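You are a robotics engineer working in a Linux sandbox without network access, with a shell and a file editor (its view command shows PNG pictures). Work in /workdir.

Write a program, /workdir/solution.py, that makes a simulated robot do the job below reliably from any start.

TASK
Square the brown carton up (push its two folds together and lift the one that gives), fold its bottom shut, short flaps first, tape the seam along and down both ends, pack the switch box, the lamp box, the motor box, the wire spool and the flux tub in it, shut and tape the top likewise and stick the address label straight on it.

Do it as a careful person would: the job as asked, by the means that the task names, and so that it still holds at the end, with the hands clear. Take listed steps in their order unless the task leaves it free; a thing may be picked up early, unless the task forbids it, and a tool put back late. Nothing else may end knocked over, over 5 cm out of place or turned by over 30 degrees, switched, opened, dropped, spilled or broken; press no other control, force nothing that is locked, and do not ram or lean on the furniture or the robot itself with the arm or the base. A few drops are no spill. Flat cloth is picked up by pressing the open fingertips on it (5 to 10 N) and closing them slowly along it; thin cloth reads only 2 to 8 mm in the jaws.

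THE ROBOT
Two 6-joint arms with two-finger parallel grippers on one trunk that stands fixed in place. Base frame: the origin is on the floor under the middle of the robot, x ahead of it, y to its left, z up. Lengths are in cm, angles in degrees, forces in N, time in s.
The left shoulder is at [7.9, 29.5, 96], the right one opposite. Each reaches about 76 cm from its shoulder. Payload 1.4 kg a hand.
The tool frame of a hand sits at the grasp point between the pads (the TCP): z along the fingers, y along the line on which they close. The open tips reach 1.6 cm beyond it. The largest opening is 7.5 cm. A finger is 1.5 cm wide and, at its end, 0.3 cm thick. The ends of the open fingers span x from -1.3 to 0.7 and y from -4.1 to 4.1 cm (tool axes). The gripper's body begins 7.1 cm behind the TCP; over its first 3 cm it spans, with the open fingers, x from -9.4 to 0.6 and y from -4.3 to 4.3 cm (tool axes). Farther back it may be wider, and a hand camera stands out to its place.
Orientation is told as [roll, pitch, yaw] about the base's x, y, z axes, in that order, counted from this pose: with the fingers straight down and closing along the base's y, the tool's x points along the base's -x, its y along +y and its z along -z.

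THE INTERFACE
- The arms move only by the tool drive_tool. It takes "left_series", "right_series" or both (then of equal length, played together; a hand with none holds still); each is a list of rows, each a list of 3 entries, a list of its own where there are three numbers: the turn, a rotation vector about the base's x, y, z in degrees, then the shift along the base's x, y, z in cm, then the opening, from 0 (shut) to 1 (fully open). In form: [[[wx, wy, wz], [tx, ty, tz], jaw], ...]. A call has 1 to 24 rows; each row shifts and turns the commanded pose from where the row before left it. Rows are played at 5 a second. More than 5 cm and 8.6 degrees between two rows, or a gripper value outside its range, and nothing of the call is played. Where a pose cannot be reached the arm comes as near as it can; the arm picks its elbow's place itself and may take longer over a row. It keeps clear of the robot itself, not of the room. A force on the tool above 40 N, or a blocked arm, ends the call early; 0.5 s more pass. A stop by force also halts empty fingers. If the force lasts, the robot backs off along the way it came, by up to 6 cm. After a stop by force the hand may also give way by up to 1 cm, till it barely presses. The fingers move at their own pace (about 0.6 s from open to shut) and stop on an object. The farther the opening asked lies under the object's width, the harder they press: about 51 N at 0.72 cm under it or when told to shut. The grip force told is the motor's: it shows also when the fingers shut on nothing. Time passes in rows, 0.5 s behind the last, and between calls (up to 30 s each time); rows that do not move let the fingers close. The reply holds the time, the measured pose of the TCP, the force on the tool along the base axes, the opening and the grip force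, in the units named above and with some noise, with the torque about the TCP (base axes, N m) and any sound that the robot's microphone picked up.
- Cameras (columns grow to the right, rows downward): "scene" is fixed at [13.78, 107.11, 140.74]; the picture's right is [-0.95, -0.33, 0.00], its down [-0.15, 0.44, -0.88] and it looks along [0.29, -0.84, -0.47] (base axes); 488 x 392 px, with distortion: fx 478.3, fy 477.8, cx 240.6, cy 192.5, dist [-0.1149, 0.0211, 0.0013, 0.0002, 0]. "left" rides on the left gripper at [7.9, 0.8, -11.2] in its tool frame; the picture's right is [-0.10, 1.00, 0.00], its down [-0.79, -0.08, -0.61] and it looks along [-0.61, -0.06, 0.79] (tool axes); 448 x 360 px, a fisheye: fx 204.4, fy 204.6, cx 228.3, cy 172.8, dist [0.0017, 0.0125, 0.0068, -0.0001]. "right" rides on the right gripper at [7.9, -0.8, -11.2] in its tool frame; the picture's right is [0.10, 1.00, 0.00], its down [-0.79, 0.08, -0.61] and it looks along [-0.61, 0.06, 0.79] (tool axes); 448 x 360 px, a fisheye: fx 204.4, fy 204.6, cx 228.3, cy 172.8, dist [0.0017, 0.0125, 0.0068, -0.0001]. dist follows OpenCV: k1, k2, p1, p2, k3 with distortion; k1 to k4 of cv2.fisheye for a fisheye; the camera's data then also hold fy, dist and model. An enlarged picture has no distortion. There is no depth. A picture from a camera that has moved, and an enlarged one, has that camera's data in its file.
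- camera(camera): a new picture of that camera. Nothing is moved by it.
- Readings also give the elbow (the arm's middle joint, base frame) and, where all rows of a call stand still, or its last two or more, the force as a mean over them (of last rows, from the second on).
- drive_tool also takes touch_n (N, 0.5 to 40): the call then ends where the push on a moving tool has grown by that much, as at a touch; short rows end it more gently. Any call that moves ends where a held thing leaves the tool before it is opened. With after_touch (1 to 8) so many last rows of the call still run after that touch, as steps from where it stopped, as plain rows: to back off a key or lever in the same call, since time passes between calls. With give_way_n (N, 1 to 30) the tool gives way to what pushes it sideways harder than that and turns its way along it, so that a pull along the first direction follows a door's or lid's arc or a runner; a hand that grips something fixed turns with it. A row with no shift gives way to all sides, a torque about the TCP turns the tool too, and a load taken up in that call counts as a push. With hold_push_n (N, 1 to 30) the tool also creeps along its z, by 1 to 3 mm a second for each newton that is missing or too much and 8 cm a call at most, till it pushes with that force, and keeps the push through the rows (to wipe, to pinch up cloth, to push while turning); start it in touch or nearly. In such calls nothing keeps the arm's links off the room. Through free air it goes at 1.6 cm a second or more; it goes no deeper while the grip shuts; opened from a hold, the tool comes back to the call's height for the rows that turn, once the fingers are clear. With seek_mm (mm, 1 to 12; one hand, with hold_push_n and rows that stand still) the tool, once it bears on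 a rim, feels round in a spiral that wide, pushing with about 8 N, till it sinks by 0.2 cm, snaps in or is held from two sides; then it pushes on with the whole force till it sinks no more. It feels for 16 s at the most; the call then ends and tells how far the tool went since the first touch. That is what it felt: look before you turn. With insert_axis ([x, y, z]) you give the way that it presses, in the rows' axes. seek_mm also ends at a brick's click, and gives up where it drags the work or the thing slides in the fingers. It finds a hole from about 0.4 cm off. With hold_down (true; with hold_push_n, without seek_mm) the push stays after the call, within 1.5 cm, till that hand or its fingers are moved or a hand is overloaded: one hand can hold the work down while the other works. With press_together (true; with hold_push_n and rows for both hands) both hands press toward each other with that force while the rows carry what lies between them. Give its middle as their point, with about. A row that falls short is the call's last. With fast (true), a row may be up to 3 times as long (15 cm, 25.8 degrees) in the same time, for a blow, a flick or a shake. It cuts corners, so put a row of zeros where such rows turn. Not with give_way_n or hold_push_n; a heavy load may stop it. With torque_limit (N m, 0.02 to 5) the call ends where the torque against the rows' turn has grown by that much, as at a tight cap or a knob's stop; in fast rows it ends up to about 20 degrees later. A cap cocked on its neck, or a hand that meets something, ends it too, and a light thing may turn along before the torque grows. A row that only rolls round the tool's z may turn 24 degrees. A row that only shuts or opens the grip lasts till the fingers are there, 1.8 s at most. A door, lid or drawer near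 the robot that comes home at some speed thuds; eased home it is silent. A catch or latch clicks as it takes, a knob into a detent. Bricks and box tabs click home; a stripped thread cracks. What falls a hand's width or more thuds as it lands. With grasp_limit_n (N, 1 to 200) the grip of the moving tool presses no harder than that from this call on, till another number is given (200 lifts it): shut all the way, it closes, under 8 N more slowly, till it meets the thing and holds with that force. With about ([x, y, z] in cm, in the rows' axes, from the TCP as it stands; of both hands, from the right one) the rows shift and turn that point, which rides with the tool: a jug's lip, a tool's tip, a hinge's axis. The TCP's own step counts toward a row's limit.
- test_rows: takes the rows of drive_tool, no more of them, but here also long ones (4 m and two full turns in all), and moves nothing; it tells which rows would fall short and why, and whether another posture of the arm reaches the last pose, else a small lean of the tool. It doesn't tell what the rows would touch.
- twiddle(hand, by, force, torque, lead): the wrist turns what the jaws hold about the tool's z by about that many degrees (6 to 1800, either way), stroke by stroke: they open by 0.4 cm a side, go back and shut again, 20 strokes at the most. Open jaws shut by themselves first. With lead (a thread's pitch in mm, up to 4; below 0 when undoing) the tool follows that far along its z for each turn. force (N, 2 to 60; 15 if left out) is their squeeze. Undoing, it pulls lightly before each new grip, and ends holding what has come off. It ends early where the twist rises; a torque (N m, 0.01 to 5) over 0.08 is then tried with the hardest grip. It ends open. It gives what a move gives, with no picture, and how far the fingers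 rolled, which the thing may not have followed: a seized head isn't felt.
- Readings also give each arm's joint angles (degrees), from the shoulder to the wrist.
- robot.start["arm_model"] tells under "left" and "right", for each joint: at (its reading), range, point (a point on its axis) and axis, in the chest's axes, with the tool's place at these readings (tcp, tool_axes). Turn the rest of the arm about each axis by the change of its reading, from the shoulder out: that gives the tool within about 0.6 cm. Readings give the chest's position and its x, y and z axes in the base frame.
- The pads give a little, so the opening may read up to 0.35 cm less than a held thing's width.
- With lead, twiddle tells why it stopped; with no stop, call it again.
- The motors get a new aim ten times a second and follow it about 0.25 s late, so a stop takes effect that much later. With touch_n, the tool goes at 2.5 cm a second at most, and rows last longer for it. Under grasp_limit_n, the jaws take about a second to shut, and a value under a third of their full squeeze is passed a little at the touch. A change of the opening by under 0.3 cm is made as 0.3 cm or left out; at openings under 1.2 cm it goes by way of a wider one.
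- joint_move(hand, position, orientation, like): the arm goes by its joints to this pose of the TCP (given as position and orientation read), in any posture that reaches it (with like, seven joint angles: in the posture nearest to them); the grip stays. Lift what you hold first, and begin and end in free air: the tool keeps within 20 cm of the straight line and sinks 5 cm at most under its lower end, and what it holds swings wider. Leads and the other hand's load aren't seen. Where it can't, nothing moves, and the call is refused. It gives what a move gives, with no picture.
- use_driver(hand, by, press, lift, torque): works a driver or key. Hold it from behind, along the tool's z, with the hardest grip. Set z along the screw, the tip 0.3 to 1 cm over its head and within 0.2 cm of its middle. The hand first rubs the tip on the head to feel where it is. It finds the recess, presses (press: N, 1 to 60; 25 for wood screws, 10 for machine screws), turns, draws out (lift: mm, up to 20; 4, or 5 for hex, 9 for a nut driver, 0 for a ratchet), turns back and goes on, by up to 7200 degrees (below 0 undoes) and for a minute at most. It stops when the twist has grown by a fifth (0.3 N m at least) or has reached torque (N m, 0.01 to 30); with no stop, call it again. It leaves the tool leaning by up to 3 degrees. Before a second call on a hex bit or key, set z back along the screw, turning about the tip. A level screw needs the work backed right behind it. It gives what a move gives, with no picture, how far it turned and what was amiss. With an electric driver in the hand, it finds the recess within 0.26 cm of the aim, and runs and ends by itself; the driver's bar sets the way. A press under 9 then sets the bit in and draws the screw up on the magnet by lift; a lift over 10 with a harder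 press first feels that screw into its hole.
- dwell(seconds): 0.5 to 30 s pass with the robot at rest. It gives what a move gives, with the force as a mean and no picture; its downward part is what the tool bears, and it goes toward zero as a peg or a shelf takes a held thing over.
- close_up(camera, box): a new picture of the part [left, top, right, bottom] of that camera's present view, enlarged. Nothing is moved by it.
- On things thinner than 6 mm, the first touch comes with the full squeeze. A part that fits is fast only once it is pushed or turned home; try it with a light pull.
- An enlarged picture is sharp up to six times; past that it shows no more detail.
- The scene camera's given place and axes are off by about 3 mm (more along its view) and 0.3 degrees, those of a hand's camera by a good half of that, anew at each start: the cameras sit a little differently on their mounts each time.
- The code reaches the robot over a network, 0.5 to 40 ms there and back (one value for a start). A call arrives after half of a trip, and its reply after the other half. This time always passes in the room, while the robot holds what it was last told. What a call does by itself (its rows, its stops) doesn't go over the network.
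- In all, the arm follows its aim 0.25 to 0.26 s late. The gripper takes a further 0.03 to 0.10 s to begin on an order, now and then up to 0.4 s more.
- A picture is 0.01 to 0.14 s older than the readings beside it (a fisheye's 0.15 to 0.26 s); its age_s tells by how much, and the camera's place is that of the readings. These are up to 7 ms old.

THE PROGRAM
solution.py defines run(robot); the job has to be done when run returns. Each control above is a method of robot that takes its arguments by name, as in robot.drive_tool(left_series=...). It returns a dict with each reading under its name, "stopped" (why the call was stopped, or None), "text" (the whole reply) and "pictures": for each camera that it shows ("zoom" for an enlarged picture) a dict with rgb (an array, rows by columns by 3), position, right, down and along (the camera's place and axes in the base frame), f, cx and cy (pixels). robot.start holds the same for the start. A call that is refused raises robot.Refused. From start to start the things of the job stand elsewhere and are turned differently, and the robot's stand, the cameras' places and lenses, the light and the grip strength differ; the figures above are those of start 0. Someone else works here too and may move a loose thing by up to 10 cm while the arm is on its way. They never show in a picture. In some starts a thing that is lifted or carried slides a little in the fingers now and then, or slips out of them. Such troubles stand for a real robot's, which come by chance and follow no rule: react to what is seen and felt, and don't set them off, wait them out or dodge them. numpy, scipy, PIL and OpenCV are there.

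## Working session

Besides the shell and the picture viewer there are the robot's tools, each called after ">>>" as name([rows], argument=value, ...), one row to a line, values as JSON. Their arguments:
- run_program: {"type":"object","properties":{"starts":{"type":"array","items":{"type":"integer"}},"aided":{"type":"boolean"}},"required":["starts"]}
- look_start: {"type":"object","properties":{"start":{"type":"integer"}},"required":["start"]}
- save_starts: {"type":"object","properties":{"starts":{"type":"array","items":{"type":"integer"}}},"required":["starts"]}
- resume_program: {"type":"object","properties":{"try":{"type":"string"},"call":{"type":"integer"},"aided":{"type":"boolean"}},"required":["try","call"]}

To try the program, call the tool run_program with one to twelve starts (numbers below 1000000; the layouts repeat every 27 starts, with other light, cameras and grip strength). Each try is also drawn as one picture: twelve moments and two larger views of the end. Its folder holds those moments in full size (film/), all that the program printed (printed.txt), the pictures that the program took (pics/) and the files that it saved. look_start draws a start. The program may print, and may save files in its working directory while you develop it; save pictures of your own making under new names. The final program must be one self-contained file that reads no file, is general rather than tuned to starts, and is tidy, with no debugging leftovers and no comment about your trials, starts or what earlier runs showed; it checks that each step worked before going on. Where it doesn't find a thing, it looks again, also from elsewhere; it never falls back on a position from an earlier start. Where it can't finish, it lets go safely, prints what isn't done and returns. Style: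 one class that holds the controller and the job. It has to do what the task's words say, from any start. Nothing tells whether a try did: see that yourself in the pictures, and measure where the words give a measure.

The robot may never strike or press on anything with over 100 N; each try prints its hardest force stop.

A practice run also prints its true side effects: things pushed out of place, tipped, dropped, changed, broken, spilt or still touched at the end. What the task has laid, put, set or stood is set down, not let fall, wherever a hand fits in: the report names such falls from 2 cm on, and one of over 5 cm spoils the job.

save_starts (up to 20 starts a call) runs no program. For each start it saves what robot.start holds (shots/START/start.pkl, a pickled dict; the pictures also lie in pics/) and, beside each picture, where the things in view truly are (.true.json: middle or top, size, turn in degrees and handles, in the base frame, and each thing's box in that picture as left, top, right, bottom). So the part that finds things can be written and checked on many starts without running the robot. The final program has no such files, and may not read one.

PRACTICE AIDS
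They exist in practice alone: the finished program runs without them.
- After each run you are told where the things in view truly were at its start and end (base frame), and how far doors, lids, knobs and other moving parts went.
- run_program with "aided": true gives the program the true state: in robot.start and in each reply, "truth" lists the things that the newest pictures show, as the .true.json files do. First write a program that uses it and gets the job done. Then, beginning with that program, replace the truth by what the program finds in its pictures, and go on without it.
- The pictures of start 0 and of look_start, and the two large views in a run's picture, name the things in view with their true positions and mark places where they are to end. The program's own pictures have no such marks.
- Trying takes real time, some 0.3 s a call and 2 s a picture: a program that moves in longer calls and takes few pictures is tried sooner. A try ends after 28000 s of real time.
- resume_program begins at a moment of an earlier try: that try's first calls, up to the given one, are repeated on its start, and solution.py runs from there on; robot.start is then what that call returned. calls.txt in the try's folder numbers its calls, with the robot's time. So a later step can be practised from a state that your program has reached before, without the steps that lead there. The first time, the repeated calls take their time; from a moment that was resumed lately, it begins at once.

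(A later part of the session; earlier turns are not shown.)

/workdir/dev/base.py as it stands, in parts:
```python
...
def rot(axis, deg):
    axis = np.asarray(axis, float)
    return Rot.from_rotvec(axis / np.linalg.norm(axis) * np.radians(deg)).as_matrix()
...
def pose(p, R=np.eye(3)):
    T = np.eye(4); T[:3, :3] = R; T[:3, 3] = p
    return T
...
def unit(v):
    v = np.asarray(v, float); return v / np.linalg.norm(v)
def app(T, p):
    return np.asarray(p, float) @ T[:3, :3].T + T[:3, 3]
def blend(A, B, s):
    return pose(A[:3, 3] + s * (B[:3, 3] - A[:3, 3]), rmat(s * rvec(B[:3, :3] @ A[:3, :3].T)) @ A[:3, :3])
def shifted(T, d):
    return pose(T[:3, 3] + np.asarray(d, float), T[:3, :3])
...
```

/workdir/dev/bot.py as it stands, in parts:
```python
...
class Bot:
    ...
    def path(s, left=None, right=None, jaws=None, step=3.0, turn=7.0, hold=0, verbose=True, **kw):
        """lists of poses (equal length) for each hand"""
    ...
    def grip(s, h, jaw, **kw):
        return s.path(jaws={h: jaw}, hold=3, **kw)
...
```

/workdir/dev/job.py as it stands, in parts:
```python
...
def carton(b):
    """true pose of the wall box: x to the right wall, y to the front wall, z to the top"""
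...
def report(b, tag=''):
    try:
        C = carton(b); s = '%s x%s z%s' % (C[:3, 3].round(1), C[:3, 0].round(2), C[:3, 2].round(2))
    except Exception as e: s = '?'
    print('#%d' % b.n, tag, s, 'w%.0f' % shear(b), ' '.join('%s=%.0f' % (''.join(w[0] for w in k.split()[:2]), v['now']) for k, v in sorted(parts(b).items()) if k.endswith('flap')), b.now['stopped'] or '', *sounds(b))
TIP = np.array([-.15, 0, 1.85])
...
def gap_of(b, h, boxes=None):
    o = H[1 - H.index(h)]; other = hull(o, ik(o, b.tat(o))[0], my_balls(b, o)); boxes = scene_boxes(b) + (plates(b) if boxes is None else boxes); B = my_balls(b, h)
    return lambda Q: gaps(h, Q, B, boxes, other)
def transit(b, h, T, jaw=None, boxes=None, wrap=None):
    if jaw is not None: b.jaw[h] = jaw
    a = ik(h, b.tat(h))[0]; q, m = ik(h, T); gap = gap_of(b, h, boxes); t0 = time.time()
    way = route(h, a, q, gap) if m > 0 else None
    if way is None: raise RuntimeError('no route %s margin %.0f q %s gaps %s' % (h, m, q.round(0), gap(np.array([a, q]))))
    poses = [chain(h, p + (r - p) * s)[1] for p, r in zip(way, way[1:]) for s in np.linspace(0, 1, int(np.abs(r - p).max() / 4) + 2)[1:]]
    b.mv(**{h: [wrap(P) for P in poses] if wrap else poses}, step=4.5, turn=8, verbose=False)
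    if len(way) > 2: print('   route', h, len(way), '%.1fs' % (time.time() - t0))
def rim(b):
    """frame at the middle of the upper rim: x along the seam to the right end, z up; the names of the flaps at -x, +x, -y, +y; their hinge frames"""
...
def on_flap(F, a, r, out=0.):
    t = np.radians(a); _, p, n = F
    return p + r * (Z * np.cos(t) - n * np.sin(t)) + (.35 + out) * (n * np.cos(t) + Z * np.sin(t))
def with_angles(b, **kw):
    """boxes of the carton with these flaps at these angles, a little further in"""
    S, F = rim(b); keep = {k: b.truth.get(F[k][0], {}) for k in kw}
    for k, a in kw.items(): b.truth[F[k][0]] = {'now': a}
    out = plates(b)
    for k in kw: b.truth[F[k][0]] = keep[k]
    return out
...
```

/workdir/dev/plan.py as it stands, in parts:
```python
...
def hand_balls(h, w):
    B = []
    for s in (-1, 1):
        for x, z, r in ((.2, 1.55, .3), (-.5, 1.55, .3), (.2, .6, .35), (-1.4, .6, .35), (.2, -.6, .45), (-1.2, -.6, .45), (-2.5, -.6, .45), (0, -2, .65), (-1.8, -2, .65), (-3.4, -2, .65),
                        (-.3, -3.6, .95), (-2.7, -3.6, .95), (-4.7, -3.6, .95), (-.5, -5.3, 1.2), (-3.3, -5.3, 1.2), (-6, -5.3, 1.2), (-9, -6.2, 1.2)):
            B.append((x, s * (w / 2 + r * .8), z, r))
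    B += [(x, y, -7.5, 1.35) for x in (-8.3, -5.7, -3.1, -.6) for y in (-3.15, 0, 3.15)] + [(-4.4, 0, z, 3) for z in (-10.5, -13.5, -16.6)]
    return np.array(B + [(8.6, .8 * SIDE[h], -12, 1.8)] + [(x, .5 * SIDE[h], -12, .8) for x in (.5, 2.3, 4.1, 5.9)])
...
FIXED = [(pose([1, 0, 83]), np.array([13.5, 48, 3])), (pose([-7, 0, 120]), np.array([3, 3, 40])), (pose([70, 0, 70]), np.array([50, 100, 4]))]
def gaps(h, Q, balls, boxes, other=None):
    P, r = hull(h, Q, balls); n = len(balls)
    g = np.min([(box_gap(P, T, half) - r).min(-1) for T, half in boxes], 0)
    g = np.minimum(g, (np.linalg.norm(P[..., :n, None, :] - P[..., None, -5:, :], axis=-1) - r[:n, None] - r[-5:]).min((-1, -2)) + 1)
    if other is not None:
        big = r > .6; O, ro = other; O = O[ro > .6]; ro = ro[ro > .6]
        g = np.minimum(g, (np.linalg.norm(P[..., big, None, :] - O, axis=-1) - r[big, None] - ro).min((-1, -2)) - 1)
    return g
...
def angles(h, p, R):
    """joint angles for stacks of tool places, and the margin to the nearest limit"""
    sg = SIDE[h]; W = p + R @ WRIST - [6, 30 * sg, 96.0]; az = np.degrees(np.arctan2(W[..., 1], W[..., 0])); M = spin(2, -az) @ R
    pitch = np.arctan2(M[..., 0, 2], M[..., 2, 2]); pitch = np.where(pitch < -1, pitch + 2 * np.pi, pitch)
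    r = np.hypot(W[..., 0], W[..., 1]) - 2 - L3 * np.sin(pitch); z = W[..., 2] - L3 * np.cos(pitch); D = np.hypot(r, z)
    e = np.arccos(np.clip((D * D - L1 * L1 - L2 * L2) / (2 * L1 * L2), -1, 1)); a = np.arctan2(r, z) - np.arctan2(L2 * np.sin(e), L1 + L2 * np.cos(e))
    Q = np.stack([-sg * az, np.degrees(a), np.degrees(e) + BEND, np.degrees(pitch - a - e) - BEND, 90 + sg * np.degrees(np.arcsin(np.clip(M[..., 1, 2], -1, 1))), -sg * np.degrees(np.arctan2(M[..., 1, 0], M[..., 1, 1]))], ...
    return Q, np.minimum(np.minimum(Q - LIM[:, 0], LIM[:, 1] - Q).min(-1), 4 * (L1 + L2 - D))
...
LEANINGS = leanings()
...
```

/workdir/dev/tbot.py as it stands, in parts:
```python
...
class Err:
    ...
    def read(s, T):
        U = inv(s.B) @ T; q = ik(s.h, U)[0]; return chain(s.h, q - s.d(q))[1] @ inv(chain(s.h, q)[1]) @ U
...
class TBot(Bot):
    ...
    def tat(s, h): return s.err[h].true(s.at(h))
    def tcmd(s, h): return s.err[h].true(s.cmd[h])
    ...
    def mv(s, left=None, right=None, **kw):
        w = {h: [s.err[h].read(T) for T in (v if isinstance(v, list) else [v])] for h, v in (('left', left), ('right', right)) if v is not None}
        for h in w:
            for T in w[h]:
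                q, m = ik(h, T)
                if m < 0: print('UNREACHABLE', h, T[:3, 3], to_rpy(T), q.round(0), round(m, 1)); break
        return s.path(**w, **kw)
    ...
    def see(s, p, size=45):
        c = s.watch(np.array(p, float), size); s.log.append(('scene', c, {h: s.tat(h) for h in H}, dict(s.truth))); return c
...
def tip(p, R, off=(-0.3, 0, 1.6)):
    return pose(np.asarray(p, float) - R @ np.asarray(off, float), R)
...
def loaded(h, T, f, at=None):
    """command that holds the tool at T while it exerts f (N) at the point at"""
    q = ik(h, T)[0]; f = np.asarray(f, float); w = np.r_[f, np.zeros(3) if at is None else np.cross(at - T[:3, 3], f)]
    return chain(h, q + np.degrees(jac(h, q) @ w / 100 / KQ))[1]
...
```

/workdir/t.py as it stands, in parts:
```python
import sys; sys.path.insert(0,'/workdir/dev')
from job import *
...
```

View /workdir/m.png

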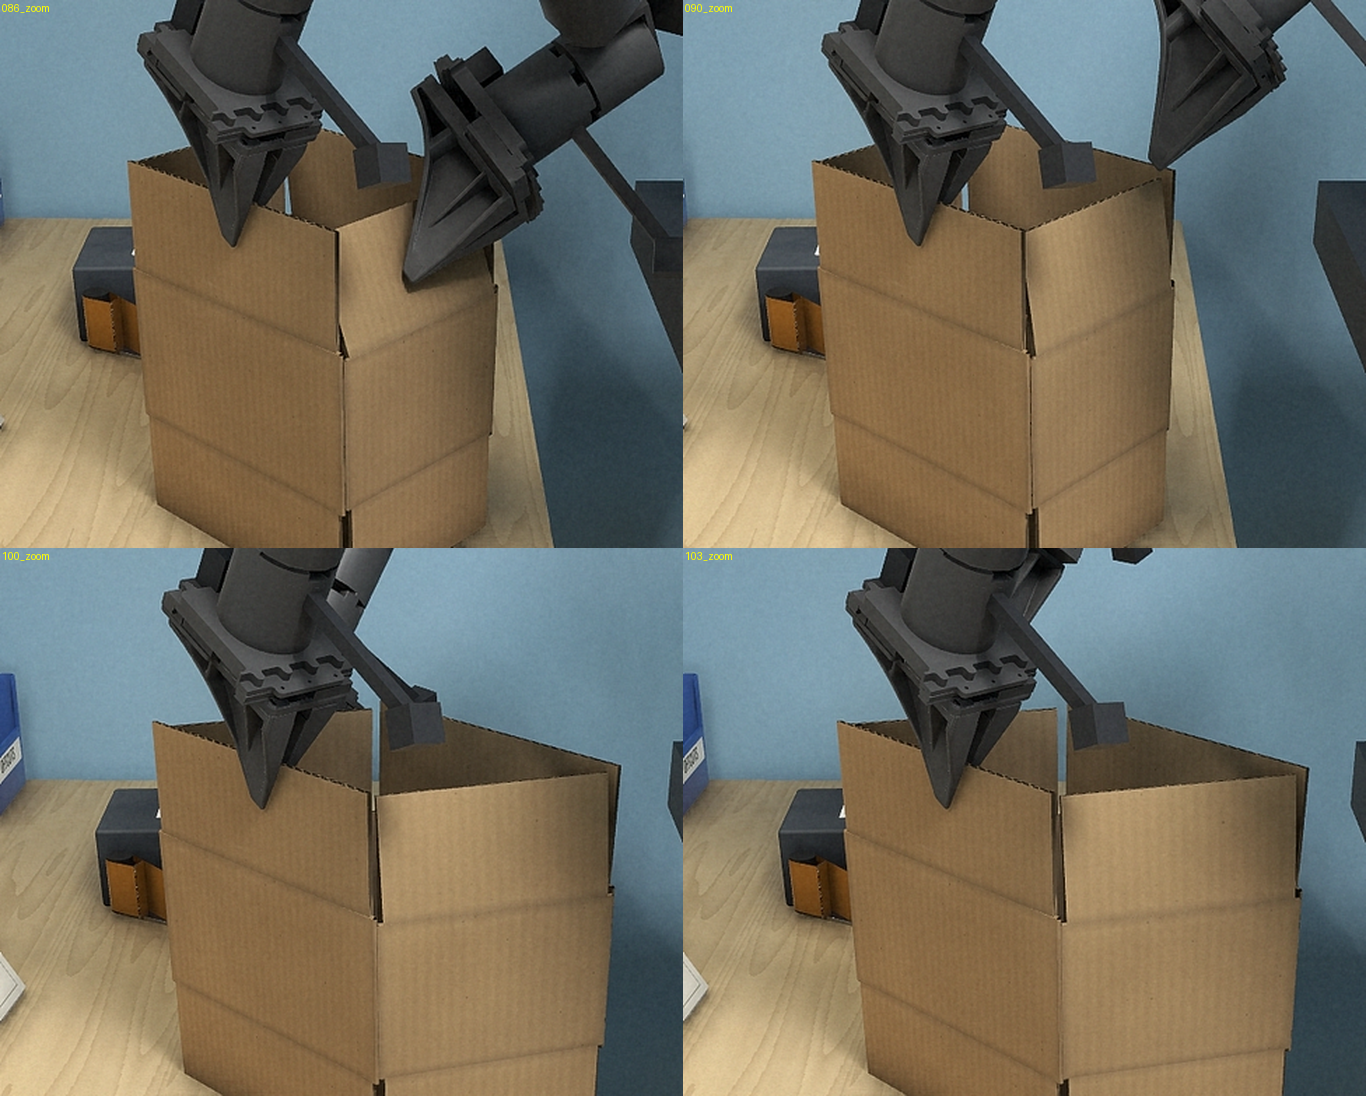

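```bash
cd /workdir; sed -n '54,72p' runs/038_start1/calls.txt | tr '\n' ';'; cat >> dev/job.py <<'EOF'
def lean_pose(n, lam, side=0):
    """fingers pointing inward and down, flare inward"""
    l = np.radians(lam); z = -n * np.sin(l) - Z * np.cos(l); x = n * np.cos(l) - Z * np.sin(l)
    return rot(n, side) @ np.column_stack([x, np.cross(z, x), z])
def flap_normal(F, a):
    t = np.radians(a); return F[2] * np.cos(t) + Z * np.sin(t)
def fold_both(b, keys, Rs, steps, r=6.0, f=2.5):
    S, F = rim(b); R = dict(zip(H, Rs))
    for h, k in zip(H, keys):
        print(h, [(round(float(gap_of(b, h, with_angles(b, **{k: a + 15}))(ik(h, tip(on_flap(F[k], a, r, 1), R[h], TIP))[0])), 1), round(ik(h, tip(on_flap(F[k], a, r), R[h], TIP))[1])) for a in (0, 45, 90, 110)])
    for h, k in zip(H, keys): transit(b, h, tip(on_flap(F[k], 0, r, 3), R[h], TIP), jaw=0)
    def go(an, f):
        b.mv(**{h: [loaded(h, tip(on_flap(F[k], a, r), R[h], TIP), -f * flap_normal(F[k], a), on_flap(F[k], a, r)) for a in an] for h, k in zip(H, keys)}, step=1, verbose=False)
    a0 = 0; go([0], 0); report(b, 'touch')
    for a in steps:
        go(np.linspace(a0, a, 3), f); a0 = a; report(b, 'fold %d' % a); print('      ', *[b.F(h) for h in H], *[(app(b.tat(h), TIP) - on_flap(F[k], a, r)).round(1) for h, k in zip(H, keys)])
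    b.see(S[:3, 3], 45)
    go(np.linspace(a0, 60, 5), 0); report(b, 'back')
    b.mv(**{h: shifted(b.tcmd(h), -R[h][:, 2] * 7) for h, k in zip(H, keys)}, verbose=False); report(b, 'off'); b.see(S[:3, 3], 45); report(b, 'off')
EOF
cat > solution.py <<'EOF'
import sys; sys.path.insert(0,'/workdir/dev')
from job import *
def run(robot):
    b=TBot(robot,1); b.see([42,4,86],70); report(b); b.jaw['left']=0; b.jaw['right']=0
    transit(b,'right',pose([34,-28,100],rpy(0,-20,0)))
    C=carton(b); c=C[:3,3]; T=b.tcmd('left')
    def at(s,up): return pose(c+(np.array([42,2,c[2]])-c)*s+Z*up,rot(Z,-46*s))@pose(-c)@T
    b.mv(left=[at(0,2.5),at(.5,2.5),at(1,2.5),at(1,-.7)],step=1.5,verbose=False); report(b,'turned')
    b.grip('left',.7,verbose=False); T=b.tcmd('left'); b.mv(left=shifted(T,-T[:3,2]*6),verbose=False); b.see([42,4,86],70); report(b,'off')
    S,F=rim(b)
    fold_both(b,'LR',[lean_pose(F['L'][2],48,25),lean_pose(F['R'][2],48,-25)],(10,25,40,60,80,100,115))
EOF
python3 - <<'EOF'
import sys; sys.path.insert(0,'/workdir/dev')
from job import *
for h,n,sg in (('left',Y,1),('right',-Y,-1)):
  for side in (-40,-25,0,25,40):
    R=lean_pose(n,48,side*sg); print(h,side,R[:,2].round(2),[ (ik(h,tip(np.array([42,2,92.3])+n*d+Z*z,R,TIP))[1].round()) for d,z in ((13,6),(6,4),(5,-2))])
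EOF
```

```text
54 87.1 s camera;55 87.2 s close_up;56 93.0 s drive_tool;57 94.5 s drive_tool;58 95.7 s drive_tool;59 96.8 s drive_tool;60 97.9 s drive_tool;61 99.5 s drive_tool;62 101.0 s drive_tool;63 102.6 s drive_tool;64 102.6 s close_up;65 105.0 s drive_tool;66 106.1 s drive_tool;67 106.2 s close_up;68 111.9 s drive_tool;69 113.4 s drive_tool;70 114.9 s drive_tool;71 116.0 s drive_tool;72 117.6 s drive_tool;left -40 [ 0.43 -0.74 -0.51] [np.float64(37.0), np.float64(42.0), np.float64(35.0)]
left -25 [ 0.28 -0.74 -0.61] [np.float64(38.0), np.float64(51.0), np.float64(48.0)]
left 0 [ 0.   -0.74 -0.67] [np.float64(19.0), np.float64(35.0), np.float64(43.0)]
left 25 [-0.28 -0.74 -0.61] [np.float64(-17.0), np.float64(-2.0), np.float64(13.0)]
left 40 [-0.43 -0.74 -0.51] [np.float64(-46.0), np.float64(-35.0), np.float64(-13.0)]
right -40 [ 0.43  0.74 -0.51] [np.float64(44.0), np.float64(45.0), np.float64(38.0)]
right -25 [ 0.28  0.74 -0.61] [np.float64(46.0), np.float64(56.0), np.float64(51.0)]
right 0 [ 0.    0.74 -0.67] [np.float64(26.0), np.float64(40.0), np.float64(45.0)]
right 25 [-0.28  0.74 -0.61] [np.float64(-11.0), np.float64(4.0), np.float64(19.0)]
right 40 [-0.43  0.74 -0.51] [np.float64(-41.0), np.float64(-29.0), np.float64(-10.0)]
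```

```bash
cd /workdir; sed -i "s/lean_pose(F\['L'\]\[2\],48,25),lean_pose(F\['R'\]\[2\],48,-25)/lean_pose(F['L'][2],48,0),lean_pose(F['R'][2],48,0)/" solution.py; cat solution.py | tail -2
```

```text
    S,F=rim(b)
    fold_both(b,'LR',[lean_pose(F['L'][2],48,0),lean_pose(F['R'][2],48,0)],(10,25,40,60,80,100,115))
```

>>> resume_program(try="038_start1", call=67, aided=true)

```text
start 1: the program ran to its end; ended at 144 s after 21 calls; force stops 0; side effects: parcel goods was pushed out of place; parcel gun was pushed out of place; parcel back bottom is still touched; picture: runs/039_start1/film.png
truly, at the start (base frame, cm): brown carton middle [52.3, 15.6, 74.2], turned -91.0 degrees; switch box middle [48.6, 40.3, 75.6], turned -82.0 degrees; brown carton inside top [47.3, 15.6, 81.8], turned -91.0 degrees; lamp box middle [56.7, 44.7, 75.7], turned 7.0 degrees; motor box middle [56.8, 37.1, 76.1], turned 2.0 degrees; wire spool middle [40.8, 43.7, 75.8], turned 95.0 degrees; flux tub middle [41.6, 35.7, 76.3], turned -85.0 degrees; address label middle [60.3, -36.1, 81.5], turned -87.0 degrees; brown carton back bottom flap middle [42.8, 0.7, 75.1], turned to 0.0 degrees (shut 90.0, open 0.0); brown carton front bottom flap middle [42.9, 15.7, 74.2], turned to 0.0 degrees (shut 90.0, open 0.0); brown carton left bottom flap middle [43.3, 18.7, 74.8], turned to 0.0 degrees (shut 90.0, open 0.0); brown carton back wall middle [52.1, 0.6, 75.1], turned to 178.0 degrees (shut 90.0, open 0.0); brown carton left wall middle [52.3, 18.6, 74.8], turned to 2.0 degrees (shut 90.0, open 0.0); order tray middle [49.1, 40.3, 74.6], turned -85.0 degrees; blue tape gun middle [51.7, -18.1, 76.9], turned 11.0 degrees; brown carton back top flap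 middle [61.5, 0.5, 75.1], turned to 0.0 degrees (shut 90.0, open 0.0)
truly, at the end (base frame, cm): brown carton middle [28.1, 21.9, 88.1], turned -86.0 degrees; switch box middle [48.7, 51.7, 75.6], turned -81.0 degrees; lamp box middle [56.6, 58.8, 75.7], turned 5.0 degrees; motor box middle [56.1, 54.8, 76.1], turned 3.0 degrees; wire spool middle [40.9, 54.9, 75.8], turned 96.0 degrees; flux tub middle [41.7, 47.5, 76.3], turned -73.0 degrees; address label middle [60.3, -36.1, 81.5], turned -87.0 degrees; brown carton back bottom flap middle [41.8, 14.6, 97.4], turned to -2.2 degrees (shut 90.0, open 0.0); brown carton right bottom flap middle [35.3, 7.2, 95.9], turned to -1.5 degrees (shut 90.0, open 0.0); brown carton back wall middle [42.1, 15.6, 88.1], turned to 119.1 degrees (shut 90.0, open 0.0); brown carton left bottom flap middle [33.8, 28.0, 98.0], turned to 7.2 degrees (shut 90.0, open 0.0); brown carton front bottom flap middle [27.6, 20.9, 97.4], turned to -1.5 degrees (shut 90.0, open 0.0); brown carton right wall middle [35.8, 8.2, 87.0], turned to 60.9 degrees (shut 90.0, open 0.0); brown carton left wall middle [34.4, 29.3, 89.1], turned to 60.9 degrees (shut 90.0, open 0.0); brown carton back top flap middle [42.6, 16.6, 78.8], turned to -0.7 degrees (shut 90.0, open 0.0); brown carton right top flap middle [36.2, 9.1, 78.1], turned to -0.2 degrees (shut 90.0, open 0.0)
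truly, parts that move: brown carton back bottom flap turns from 90 (shut) to 0 (open) degrees: 0 at the start, -5.4 to 6.2 on the way, -2.2 at the end; brown carton front bottom flap turns from 90 (shut) to 0 (open) degrees: 0 at the start, -4.2 to 4.4 on the way, -1.5 at the end; brown carton left bottom flap turns from 90 (shut) to 0 (open) degrees: 0 at the start, 0 to 21.9 on the way, 7.2 at the end; brown carton back wall turns from 90 (shut) to 0 (open) degrees: 178 at the start, 69.5 to 178 on the way, 119.1 at the end; brown carton left wall turns from 90 (shut) to 0 (open) degrees: 2 at the start, 2 to 110.5 on the way, 60.9 at the end; brown carton back top flap turns from 90 (shut) to 0 (open) degrees: 0 at the start, -0.7 to 0 on the way, -0.7 at the end; brown carton right bottom flap turns from 90 (shut) to 0 (open) degrees: 0 at the start, -2.1 to 1 on the way, -1.5 at the end; brown carton right wall turns from 90 (shut) to 0 (open) degrees: 71.7 at the start, 46.6 to 110.5 on the way, 60.9 at the end
 94.  63. -61.] -6.3
   SHORT ['left hand out of reach, approached as far as the arm can: row 9 (row 9: joint 4 at its end (1 is at the shoulder); short by 0.4 cm and 3.0 degrees)']
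#4 turned [42.7  3.8 88.2] x[ 0.14 -0.99 -0.02] z[ 0.12  0.04 -0.99] w87 bb=-5 bt=-0 fb=-0 lb=9 rb=0 
UNREACHABLE left [ 48.86   7.97 106.28] [  1.56 -29.64 -82.9 ] [ 23.  51.  14.  98.  66. -56.] -10.4
   SHORT ['left hand out of reach, approached as far as the arm can: row 1 (row 1: joint 4 at its end (1 is at the shoulder); short by 1.1 cm and 0.0 degrees)']
#7 off [43.6  4.2 87.2] x[ 0.16 -0.99 -0.  ] z[ 0.02  0.   -1.  ] w86 bb=-4 bt=-0 fb=-0 lb=9 rb=0 
left [(2.3, 26), (2.4, 36), (2.2, 44), (2.1, 44)]
right [(2.3, 20), (-0.3, 25), (-0.3, 31), (0.4, 35)]
   route left 4 6.8s
#10 touch [44.4 14.4 88.5] x[ 0.02 -1.   -0.  ] z[ 0.39  0.01 -0.92] w99 bb=-2 bt=-0 fb=-0 lb=9 rb=0 
#11 fold 10 [44.  13.4 88.6] x[ 0.01 -1.    0.  ] z[ 0.4   0.   -0.91] w91 bb=-3 fb=-0 lb=9 rb=0 rt=-1 
       [ 0.6 -0.1  7.1] [ 0.6 -1.1  1.2] [ 4.2 -0.9  4.5] [-0.3  1.   0.7]
#12 fold 25 [44.  12.4 88.5] x[ 0. -1.  0.] z[ 0.4  -0.   -0.92] w84 bb=-2 fb=-0 lb=9 rb=0 rt=-1 
       [ 0.  -0.9  7.9] [-0.2 -0.4 -0.1] [ 4.1 -1.2  4.8] [-0.4  0.8  0.4]
#13 fold 40 [44.3 11.7 88.5] x[-0. -1.  0.] z[ 0.36 -0.   -0.93] w78 bb=0 fb=-0 lb=9 rb=0 rt=-1 
       [ 2.6 -0.3 10.6] [2.2 0.2 2.4] [ 4.4 -1.3  5.2] [-0.5  0.4  0.2]
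#14 fold 60 [44.8 10.8 88.3] x[-0. -1.  0.] z[ 0.31 -0.   -0.95] w71 bb=5 fb=-1 lb=9 rb=1 rt=-1 
       [ 4.   0.  12.4] [ 2.6 -1.3  3.3] [ 4.8 -1.6  6. ] [-0.4 -0.  -0.2]
#15 fold 80 [45.2 10.6 88.1] x[ 0.01 -1.    0.  ] z[ 0.27 -0.   -0.96] w69 bb=5 fb=-1 lb=10 rb=1 rt=-1 
       [ 4.4  1.8 15.2] [-3.4 -5.8  4.6] [ 5.7 -1.4  7.6] [ 0.4 -1.2  0.6]
#16 fold 100 [45.7 10.4 87.9] x[ 0.02 -1.    0.  ] z[ 0.24  0.   -0.97] w67 bb=5 fb=-2 lb=10 rb=0 rt=-1 
       [ 2.   3.7 17.9] [ 3.4 -6.6  5.7] [ 6.5 -1.5  9.1] [ 1.  -1.6  1.3]
#17 fold 115 [48.2 10.3 88.5] x[ 0.08 -1.   -0.  ] z[ 0.31  0.03 -0.95] w63 bb=6 fb=-2 lb=10 rb=-0 rt=-1 stopped in row 3 (left hand): the arm was blocked; the commanded pose is now the measured one
       [-0.8  0.5  2.7] [ 0.  -0.4 -0.3] [ 8.1 -2.5 12.1] [ 1.7 -1.6  1.6]
#19 back [42.3 13.1 87.5] x[ 0.06 -1.   -0.02] z[ 0.12  0.02 -0.99] w47 bb=6 fb=-4 lb=9 rb=-2 rt=-0 
#20 off [35.1 18.8 88.1] x[ 0.07 -0.99 -0.1 ] z[ 0.05  0.11 -0.99] w61 bb=-2 bt=-1 fb=-2 lb=7 rb=-2 
#21 off [35.1 18.8 88.1] x[ 0.07 -0.99 -0.1 ] z[ 0.05  0.11 -0.99] w61 bb=-2 bt=-1 fb=-2 lb=7 rb=-2
```

```bash
cd /workdir; cat lay.py; python3 lay.py
```

```text
import json,pickle
allnames=set()
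for s in range(27):
    th={}
    for c in ['scene','left','right']:
        for t in json.load(open(f'shots/{s}/pics/000_{c}.true.json'))['things']: th[t['name']]=t
    allnames|=set(th)
    d=pickle.load(open(f'shots/{s}/start.pkl','rb'))
    def f(n):
        t=th.get(n)
        if not t: return '-'.ljust(18)
        return ('%.0f,%.0f/%.0f'%(t['centre'][0],t['centre'][1],t['yaw'])).ljust(14)
    print(s,'C',f('brown carton'),'G',f('blue tape gun'),'L',f('address label'),'S',f('switch box'),'cam',d['pictures']['scene']['position'].round(0),int(d['pictures']['scene']['f']),'LH',[round(x) for x in d['left_position']],'RH',[round(x) for x in d['right_position']])
print(allnames)
0 C 52,1/-116      G -                  L 52,-51/-97     S 53,26/-85      cam [ 14. 107. 141.] 478 LH [32, 23, 96] RH [27, -6, 99]
1 C 52,16/-91      G 52,-18/11      L 60,-36/-87     S 49,40/-82      cam [ 39.  94. 127.] 396 LH [25, 30, 101] RH [27, 1, 96]
2 C 46,21/-77      G 48,-14/0       L 49,-31/-85     S 42,47/110      cam [-20.  74. 109.] 478 LH [27, 41, 99] RH [27, 4, 96]
3 C 51,15/-77      G 48,-19/13      L 49,-37/-108    S 49,41/-85      cam [-31. 115. 117.] 478 LH [18, 53, 101] RH [27, 0, 96]
4 C 43,7/-98       G -                  L 47,-45/-87     S 41,32/-86      cam [  5.  91. 107.] 478 LH [20, 52, 96] RH [27, -2, 96]
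5 C 41,3/8         G -                  L 49,-49/-75     S 44,30/-84      cam [ -0.  34. 218.] 478 LH [28, 57, 96] RH [27, -6, 96]
6 C 50,11/-59      G 52,-26/1       L 47,-42/-119    S 49,37/-95      cam [-43. 109. 122.] 478 LH [24, 60, 96] RH [27, -2, 96]
7 C 39,4/-106      G -                  L 48,-52/-92     S 38,26/-87      cam [-22. 161. 132.] 478 LH [22, 50, 100] RH [27, -6, 96]
8 C 40,19/-78      G 38,-14/-4      L 41,-38/-69     S 39,41/-87      cam [-21. 120. 131.] 478 LH [33, 36, 101] RH [27, 3, 96]
9 C 52,11/-93      G 55,-22/-3      L 54,-43/-57     S 54,36/-87      cam [ -9.  88. 109.] 478 LH [20, 52, 99] RH [27, -2, 99]
10 C 53,18/-102     G 54,-16/8       L 58,-36/-71     S 50,41/-85      cam [  0. 128. 128.] 478 LH [18, 53, 102] RH [27, 0, 96]
11 C 52,18/-100     G 53,-16/5       L 50,-39/-68     S 49,41/-84      cam [-15. 125. 120.] 478 LH [17, 54, 98] RH [27, 1, 96]
12 C 48,16/-91      G 49,-17/1       L 58,-34/-87     S 50,40/-87      cam [ -1. 116. 138.] 478 LH [29, 34, 98] RH [27, 1, 96]
13 C 54,24/-96      G 52,-12/8       L 54,-32/-70     S 54,46/-89      cam [ 11. 129. 140.] 478 LH [16, 54, 99] RH [27, 5, 98]
14 C 41,13/-93      G 40,-22/0       L 42,-44/-65     S 40,36/-87      cam [-31. 106. 136.] 478 LH [31, 34, 96] RH [31, -37, 95]
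15 C 53,16/-87      G 53,-16/4       L 52,-38/-73     S 43,42/174      cam [  9.  90. 125.] 478 LH [29, 36, 99] RH [27, -2, 96]
16 C -                  G 50,-27/2       L 55,-42/-103    S 48,36/-81      cam [-132.  109.  179.] 478 LH [20, 52, 100] RH [27, 0, 96]
17 C 40,13/-90      G 40,-21/4       L 45,-40/-118    S 40,36/-87      cam [-35. 149. 127.] 478 LH [29, 38, 96] RH [27, 2, 96]
18 C 53,15/-100     G -                  L 57,-41/-101    S 53,36/-87      cam [  7.  78. 122.] 478 LH [32, 31, 96] RH [27, -1, 96]
19 C -                  G 42,-16/0       L 48,-33/-90     S 44,40/-87      cam [ 25.   0. 179.] 407 LH [34, 42, 96] RH [27, 2, 96]
20 C 42,6/-92       G -                  L 44,-46/-113    S 44,30/-87      cam [-10.  88. 111.] 478 LH [26, 59, 96] RH [27, -5, 96]
21 C 53,24/-74      G 48,-11/7       L 55,-30/-109    S 43,50/2        cam [ 21. 106. 120.] 446 LH [19, 63, 96] RH [27, 3, 96]
22 C 52,16/-88      G 55,-18/7       L 64,-36/-100    S 54,40/-87      cam [  3.  85. 105.] 474 LH [28, 34, 102] RH [27, 0, 96]
23 C 48,24/-90      G 52,-11/17      L 60,-30/-123    S 50,46/-87      cam [ 30. 110. 117.] 478 LH [19, 62, 96] RH [27, 4, 96]
24 C 53,18/-95      G 49,-19/1       L 61,-37/-85     S 48,42/-91      cam [-19.  88. 113.] 478 LH [21, 62, 96] RH [27, 2, 96]
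25 C 47,22/-90      G 48,-11/4       L 48,-34/-64     S 46,45/-73      cam [-46. 100. 143.] 478 LH [19, 63, 96] RH [27, 1, 96]
26 C 53,13/-100     G 50,-22/14      L 59,-40/-93     S 46,37/-82      cam [ 25. 108. 109.] 441 LH [23, 60, 96] RH [27, -3, 96]
{'flux tub', 'label feeder', 'lamp box', 'wire spool', 'address label', 'brown carton left wall', 'motor box', 'blue tape gun', 'switch box', 'brown carton front bottom flap', 'order tray', 'brown carton', 'brown carton back top flap', 'brown carton back wall', 'brown carton inside', 'brown carton left top flap', 'orange t-shirt', 'brown carton right bottom flap', 'brown carton left bottom flap', 'brown carton front top flap', 'brown carton back bottom flap'}
```

```bash
cd /workdir; cat > dev/box.py <<'EOF'
from plan import *
TIP = np.array([-.15, 0, 1.85])
OUT = {'L': -X, 'R': X, 'N': -Y, 'F': Y}
def hinge(S, k):
    n = OUT[k]; p = n * (10.67 if k in 'LR' else 7.67) - Z * (.4 if k in 'LR' else 0)
    return S @ pose(p, np.column_stack([np.cross(n, Z), n, Z]))
def flap_point(S, k, a, r, out=0., along=0.):
    return app(hinge(S, k) @ pose([0, 0, 0], rot(X, a)), [along, .5 + out, r])
def shell(S, ang, depth=18.7):
    out = []
    for k in 'LRNF':
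        W = hinge(S, k); hl = 7.85 if k in 'LR' else 10.85
        out += [(W @ pose(-Z * depth / 2), np.array([hl, .18, depth / 2])), (W @ pose([0, 0, 0], rot(X, ang.get(k, 0))) @ pose(Z * 3.75), np.array([hl - .5, .18, 3.75]))]
    return out
EOF
cat > t.py <<'EOF'
import sys; sys.path.insert(0,'/workdir/dev')
from box import *
def best(h,S,k,an,base,along=0,r=5.5):
    B=hand_balls(h,0); B=B[B[:,2]<0]; Rs=LEANINGS
    P=np.array([flap_point(S,k,a,r,0,along) for a in an]); Q,m=angles(h,P[:,None]-Rs@TIP,Rs); m=m.min(0); i=np.flatnonzero(m>8)
    if not len(i): return 'none'
    g=np.min([gaps(h,q[i],B,FIXED+shell(S,dict(base,**{k:a+8}))) for q,a in zip(Q,an)],0)
    s=np.minimum(m[i],25)/25+np.minimum(g,1.5); j=s.argmax(); R=S[:3,:3].T@Rs[i[j]]
    return 'g%.1f m%2.0f z%s x%s'%(g[j],m[i[j]],R[:,2].round(1),R[:,0].round(1))
for cx in (40,45):
  for yaw in (-45,-60,-75):
    S=pose([cx,2,92.7],rot(Z,yaw)); print(cx,yaw)
    for h,k in (('left','L'),('right','R')):
        print('  ',h,k,best(h,S,k,(0,40,80,110),{}),'|',best(h,S,k,(0,30,60),{}),'|',best(h,S,k,(60,110),{}))
    for h,k in (('left','F'),('right','N')):
        print('  ',h,k,best(h,S,k,(0,40,80,100),{'L':100,'R':100},-3 if k=='F' else -3))
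EOF
time python3 t.py
```

```text
40 -45
   left L g1.3 m49 z[ 0.6  0.1 -0.8] x[-0.7 -0.5 -0.6] | g1.9 m32 z[ 0.8  0.2 -0.5] x[-0.6  0.1 -0.8] | g1.5 m47 z[ 0.5  0.2 -0.9] x[-0.6 -0.6 -0.5]
   right R g0.8 m29 z[-0.1  0.6 -0.8] x[-0.  -0.8 -0.6] | g1.4 m24 z[-0.3  0.6 -0.8] x[ 0.1 -0.8 -0.6] | g1.6 m23 z[ 0.1  0.4 -0.9] x[ 0.5 -0.8 -0.3]
   left F g1.4 m41 z[ 0.6 -0.4 -0.6] x[-0.7 -0.6 -0.3]
   right N g1.6 m35 z[ 0.5  0.5 -0.8] x[-0.9  0.1 -0.5]
40 -60
   left L g1.3 m49 z[ 0.5  0.3 -0.8] x[-0.5 -0.6 -0.6] | g2.2 m30 z[ 0.7  0.4 -0.5] x[ 0.  -0.8 -0.6] | g1.6 m48 z[ 0.4  0.3 -0.9] x[-0.4 -0.8 -0.5]
   right R g1.1 m31 z[-0.5  0.5 -0.8] x[ 0.1 -0.8 -0.6] | g1.5 m47 z[-0.4  0.6 -0.7] x[ 0.1 -0.7 -0.7] | g1.5 m26 z[ 0.   0.4 -0.9] x[ 0.5 -0.8 -0.3]
   left F g1.4 m25 z[ 0.7 -0.4 -0.6] x[-0.7  0.1 -0.7]
   right N g1.6 m26 z[ 0.5  0.5 -0.8] x[-0.8 -0.1 -0.6]
40 -75
   left L g1.3 m44 z[ 0.6  0.2 -0.8] x[-0.7 -0.4 -0.6] | g1.5 m33 z[ 0.6  0.6 -0.5] x[ 0.2 -0.8 -0.6] | g1.7 m44 z[ 0.4  0.2 -0.9] x[-0.6 -0.6 -0.5]
   right R g1.3 m29 z[-0.4  0.3 -0.9] x[ 0.4 -0.8 -0.5] | g1.5 m44 z[-0.4  0.4 -0.8] x[ 0.1 -0.8 -0.5] | g1.6 m34 z[-0.1  0.4 -0.9] x[-0.5 -0.8 -0.3]
   left F g1.0 m30 z[ 0.8 -0.2 -0.5] x[-0.5  0.1 -0.9]
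   right N g1.5 m28 z[ 0.3  0.6 -0.8] x[-0.6 -0.5 -0.6]
45 -45
   left L g1.3 m51 z[ 0.6  0.1 -0.8] x[-0.7 -0.5 -0.6] | g1.9 m37 z[ 0.8  0.2 -0.5] x[-0.6  0.1 -0.8] | g1.5 m47 z[ 0.5  0.2 -0.9] x[-0.6 -0.6 -0.5]
   right R g0.8 m13 z[-0.1  0.6 -0.8] x[-0.  -0.8 -0.6] | g1.0 m24 z[-0.2  0.7 -0.7] x[ 0.2 -0.7 -0.7] | g1.2 m20 z[ 0.6  0.3 -0.8] x[ 0.7 -0.7  0.2]
   left F g1.4 m26 z[ 0.6 -0.4 -0.6] x[-0.7 -0.6 -0.3]
   right N g1.6 m25 z[ 0.5  0.5 -0.8] x[-0.9  0.3 -0.3]
45 -60
   left L g1.3 m50 z[ 0.5  0.3 -0.8] x[-0.5 -0.6 -0.6] | g2.2 m37 z[ 0.7  0.4 -0.5] x[ 0.  -0.8 -0.6] | g1.6 m48 z[ 0.4  0.3 -0.9] x[-0.4 -0.8 -0.5]
   right R g0.9 m20 z[-0.6  0.5 -0.6] x[-0.4 -0.9 -0.3] | g1.5 m30 z[-0.4  0.6 -0.7] x[ 0.1 -0.7 -0.7] | g1.1 m26 z[ 0.1  0.5 -0.9] x[ 0.3 -0.8 -0.5]
   left F g1.1 m26 z[ 0.7 -0.2 -0.6] x[-0.6  0.1 -0.8]
   right N g1.6 m33 z[ 0.5  0.5 -0.8] x[-0.8 -0.1 -0.6]
45 -75
   left L g1.3 m43 z[ 0.6  0.2 -0.8] x[-0.7 -0.4 -0.6] | g1.5 m41 z[ 0.6  0.6 -0.5] x[ 0.2 -0.8 -0.6] | g1.7 m41 z[ 0.4  0.2 -0.9] x[-0.6 -0.6 -0.5]
   right R g1.2 m39 z[-0.5  0.5 -0.7] x[-0.4 -0.9 -0.3] | g1.5 m31 z[-0.4  0.4 -0.8] x[ 0.1 -0.8 -0.5] | g1.6 m22 z[-0.1  0.4 -0.9] x[-0.5 -0.8 -0.3]
   left F g1.0 m14 z[ 0.8 -0.2 -0.5] x[-0.5  0.1 -0.9]
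   right N g1.5 m29 z[ 0.3  0.6 -0.8] x[-0.8 -0.3 -0.6]
real	0m7.202s
user	0m6.942s
sys	0m0.252s
```

```bash
cd /workdir; cat >> dev/job.py <<'EOF'
def zx(z, x):
    z = unit(z); y = unit(np.cross(z, x)); return np.column_stack([np.cross(y, z), y, z])
EOF
cat > solution.py <<'EOF'
import sys; sys.path.insert(0,'/workdir/dev')
from job import *
def run(robot):
    b=TBot(robot,1); b.see([42,4,86],70); report(b); b.jaw['left']=0; b.jaw['right']=0
    b.grip('left',.7,verbose=False); T=b.tcmd('left'); b.mv(left=shifted(T,-T[:3,2]*6),verbose=False); b.see([42,4,86],70); report(b,'off')
    transit(b,'right',pose([36,-18,104],rpy(0,-30,0)))
    S,F=rim(b); R=S[:3,:3]
    fold_both(b,'LR',[R@zx([.72,.1,-.65],[-.6,0,-.8]),R@zx([-.25,.55,-.8],[.1,-.8,-.6])],(10,25,40,60,80,100,115))
EOF
```

```text
(no output)
```

>>> resume_program(try="038_start1", call=67, aided=true)

```text
start 1: the program crashed; ended at 118 s after 7 calls; force stops 0; side effects: parcel goods was pushed out of place; parcel gun was pushed out of place; picture: runs/040_start1/film.png
truly, at the start (base frame, cm): brown carton middle [52.3, 15.6, 74.2], turned -91.0 degrees; switch box middle [48.6, 40.3, 75.6], turned -82.0 degrees; brown carton inside top [47.3, 15.6, 81.8], turned -91.0 degrees; lamp box middle [56.7, 44.7, 75.7], turned 7.0 degrees; motor box middle [56.8, 37.1, 76.1], turned 2.0 degrees; wire spool middle [40.8, 43.7, 75.8], turned 95.0 degrees; flux tub middle [41.6, 35.7, 76.3], turned -85.0 degrees; address label middle [60.3, -36.1, 81.5], turned -87.0 degrees; brown carton back bottom flap middle [42.8, 0.7, 75.1], turned to 0.0 degrees (shut 90.0, open 0.0); brown carton front bottom flap middle [42.9, 15.7, 74.2], turned to 0.0 degrees (shut 90.0, open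 0.0); brown carton left bottom flap middle [43.3, 18.7, 74.8], turned to 0.0 degrees (shut 90.0, open 0.0); brown carton back wall middle [52.1, 0.6, 75.1], turned to 178.0 degrees (shut 90.0, open 0.0); brown carton left wall middle [52.3, 18.6, 74.8], turned to 2.0 degrees (shut 90.0, open 0.0); order tray middle [49.1, 40.3, 74.6], turned -85.0 degrees; blue tape gun middle [51.7, -18.1, 76.9], turned 11.0 degrees; brown carton back top flap middle [61.5, 0.5, 75.1], turned to 0.0 degrees (shut 90.0, open 0.0)
truly, at the end (base frame, cm): brown carton middle [40.5, -4.0, 87.1], turned -43.0 degrees; switch box middle [48.7, 51.7, 75.6], turned -81.0 degrees; brown carton inside top [45.8, 1.6, 92.1], turned -43.0 degrees; lamp box middle [56.6, 58.8, 75.7], turned 5.0 degrees; motor box middle [56.1, 54.8, 76.1], turned 3.0 degrees; wire spool middle [40.9, 54.9, 75.8], turned 96.0 degrees; flux tub middle [41.7, 47.5, 76.3], turned -73.0 degrees; address label middle [60.3, -36.1, 81.5], turned -87.0 degrees; brown carton left bottom flap middle [38.1, 8.9, 96.1], turned to 9.1 degrees (shut 90.0, open 0.0); brown carton left wall middle [37.6, 9.3, 87.1], turned to 94.7 degrees (shut 90.0, open 0.0); brown carton front bottom flap middle [40.5, -4.0, 96.5], turned to -0.5 degrees (shut 90.0, open 0.0); brown carton back bottom flap middle [50.3, 8.1, 96.5], turned to -2.8 degrees (shut 90.0, open 0.0); brown carton back wall middle [50.2, 8.0, 87.1], turned to 85.3 degrees (shut 90.0, open 0.0); brown carton left top flap middle [37.6, 9.3, 78.2], turned to 0.0 degrees (shut 90.0, open 0.0); brown carton right bottom flap middle [53.1, -5.4, 96.1], turned to 0.0 degrees (shut 90.0, open 0.0); brown carton right wall middle [53.1, -5.3, 87.1], turned to 94.7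 degrees (shut 90.0, open 0.0)
truly, parts that move: brown carton back bottom flap turns from 90 (shut) to 0 (open) degrees: 0 at the start, -2.8 to 0.6 on the way, -2.8 at the end; brown carton front bottom flap turns from 90 (shut) to 0 (open) degrees: 0 at the start, -0.5 to 0 on the way, -0.5 at the end; brown carton left bottom flap turns from 90 (shut) to 0 (open) degrees: 0 at the start, 0 to 9.1 on the way, 9.1 at the end; brown carton back wall turns from 90 (shut) to 0 (open) degrees: 178 at the start, 83.2 to 178 on the way, 85.3 at the end; brown carton left wall turns from 90 (shut) to 0 (open) degrees: 2 at the start, 2 to 96.8 on the way, 94.7 at the end; brown carton back top flap turns from 90 (shut) to 0 (open) degrees: 0 at the start, -0.2 to 0 on the way, -0.2 at the end; brown carton right bottom flap turns from 90 (shut) to 0 (open) degrees: 0 at the start, 0 to 0 on the way, 0 at the end; brown carton right wall turns from 90 (shut) to 0 (open) degrees: 96.8 at the start, 94.7 to 96.8 on the way, 94.7 at the end
#2  [45.4  2.  87.1] x[ 0.72 -0.69 -0.  ] z[ 0.  0. -1.] w97 bb=1 bt=-0 fb=-0 lb=9 rb=0 
#5 off [45.3  2.  87.1] x[ 0.73 -0.69 -0.  ] z[-0.  0. -1.] w95 bb=-3 fb=-0 lb=9 lt=0 rb=0 
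   route right 3 5.3s
left [(2.3, 51), (2.3, 57), (2.1, 54), (2.0, 50)]
right [(2.1, 3), (2.3, 15), (0.9, 26), (0.2, 29)]
   route left 3 5.9s
Traceback (most recent call last):
  File "solution.py", line 8, in run
    fold_both(b,'LR',[R@zx([.72,.1,-.65],[-.6,0,-.8]),R@zx([-.25,.55,-.8],[.1,-.8,-.6])],(10,25,40,60,80,100,115))
    ~~~~~~~~~^^^^^^^^^^^^^^^^^^^^^^^^^^^^^^^^^^^^^^^^^^^^^^^^^^^^^^^^^^^^^^^^^^^^^^^^^^^^^^^^^^^^^^^^^^^^^^^^^^^^^
  File "/workdir/dev/job.py", line 177, in fold_both
    for h, k in zip(H, keys): transit(b, h, tip(on_flap(F[k], 0, r, 3), R[h], TIP), jaw=0)
                              ~~~~~~~^^^^^^^^^^^^^^^^^^^^^^^^^^^^^^^^^^^^^^^^^^^^^^^^^^^^^
  File "/workdir/dev/job.py", line 114, in transit
    if way is None: raise RuntimeError('no route %s margin %.0f q %s gaps %s' % (h, m, q.round(0), gap(np.array([a, q]))))
                    ^^^^^^^^^^^^^^^^^^^^^^^^^^^^^^^^^^^^^^^^^^^^^^^^^^^^^^^^^^^^^^^^^^^^^^^^^^^^^^^^^^^^^^^^^^^^^^^^^^^^^^
RuntimeError: no route right margin -3 q [ 17.  60.  14.  82.  61. -34.] gaps [5.5  2.16]
```

```bash
cd /workdir; python3 - <<'EOF'
s=open('dev/job.py').read()
s=s.replace("""    S, F = rim(b); R = dict(zip(H, Rs))
    for h, k in zip(H, keys):
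        print(h, [(round(float(gap_of(b, h, with_angles(b, **{k: a + 15}))(ik(h, tip(on_flap(F[k], a, r, 1), R[h], TIP))[0])), 1), round(ik(h, tip(on_flap(F[k], a, r), R[h], TIP))[1])) for a in (0, 45, 90, 110)])
    for h, k in zip(H, keys): transit(b, h, tip(on_flap(F[k], 0, r, 3), R[h], TIP), jaw=0)
""","""    S, F = rim(b); RR = dict(zip(H, Rs)); R = lambda h, a: blend(pose(Z, RR[h][0]), pose(Z, RR[h][1]), np.clip((a - 30) / 60, 0, 1))[:3, :3]
    for h, k in zip(H, keys):
        print(h, [(round(float(gap_of(b, h, with_angles(b, **{k: a + 15}))(ik(h, tip(on_flap(F[k], a, r, 1), R(h, a), TIP))[0])), 1), round(ik(h, tip(on_flap(F[k], a, r), R(h, a), TIP))[1])) for a in (0, 45, 90, 110)])
    for h, k in zip(H, keys): transit(b, h, tip(on_flap(F[k], 0, r, 2), R(h, 0), TIP), jaw=0)
""")
s=s.replace("loaded(h, tip(on_flap(F[k], a, r), R[h], TIP), -f * flap_normal","loaded(h, tip(on_flap(F[k], a, r), R(h, a), TIP), -f * flap_normal")
s=s.replace("shifted(b.tcmd(h), -R[h][:, 2] * 7) for h, k in zip(H, keys)}, verbose=False); report(b, 'off'); b.see","shifted(b.tcmd(h), -R(h, 0)[:, 2] * 5) for h, k in zip(H, keys)}, verbose=False); report(b, 'off'); b.see")
open('dev/job.py','w').write(s)
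EOF
cat > solution.py <<'EOF'
import sys; sys.path.insert(0,'/workdir/dev')
from job import *
def run(robot):
    b=TBot(robot,1); b.see([42,4,86],70); report(b); b.jaw['right']=0
    S,F=rim(b); R=S[:3,:3]
    fold_both(b,'LR',[[R@zx([.72,.1,-.65],[-.6,0,-.8])]*2,[R@zx([-.2,.7,-.7],[.2,-.7,-.7]),R@zx([.1,.5,-.85],[.4,-.8,-.4])]],(10,25,40,60,80,100,115))
EOF
tail -4 runs/040_start1/calls.txt
```

```text
71 109.0 s drive_tool
72 109.0 s close_up
73 113.2 s drive_tool
74 117.5 s drive_tool
```

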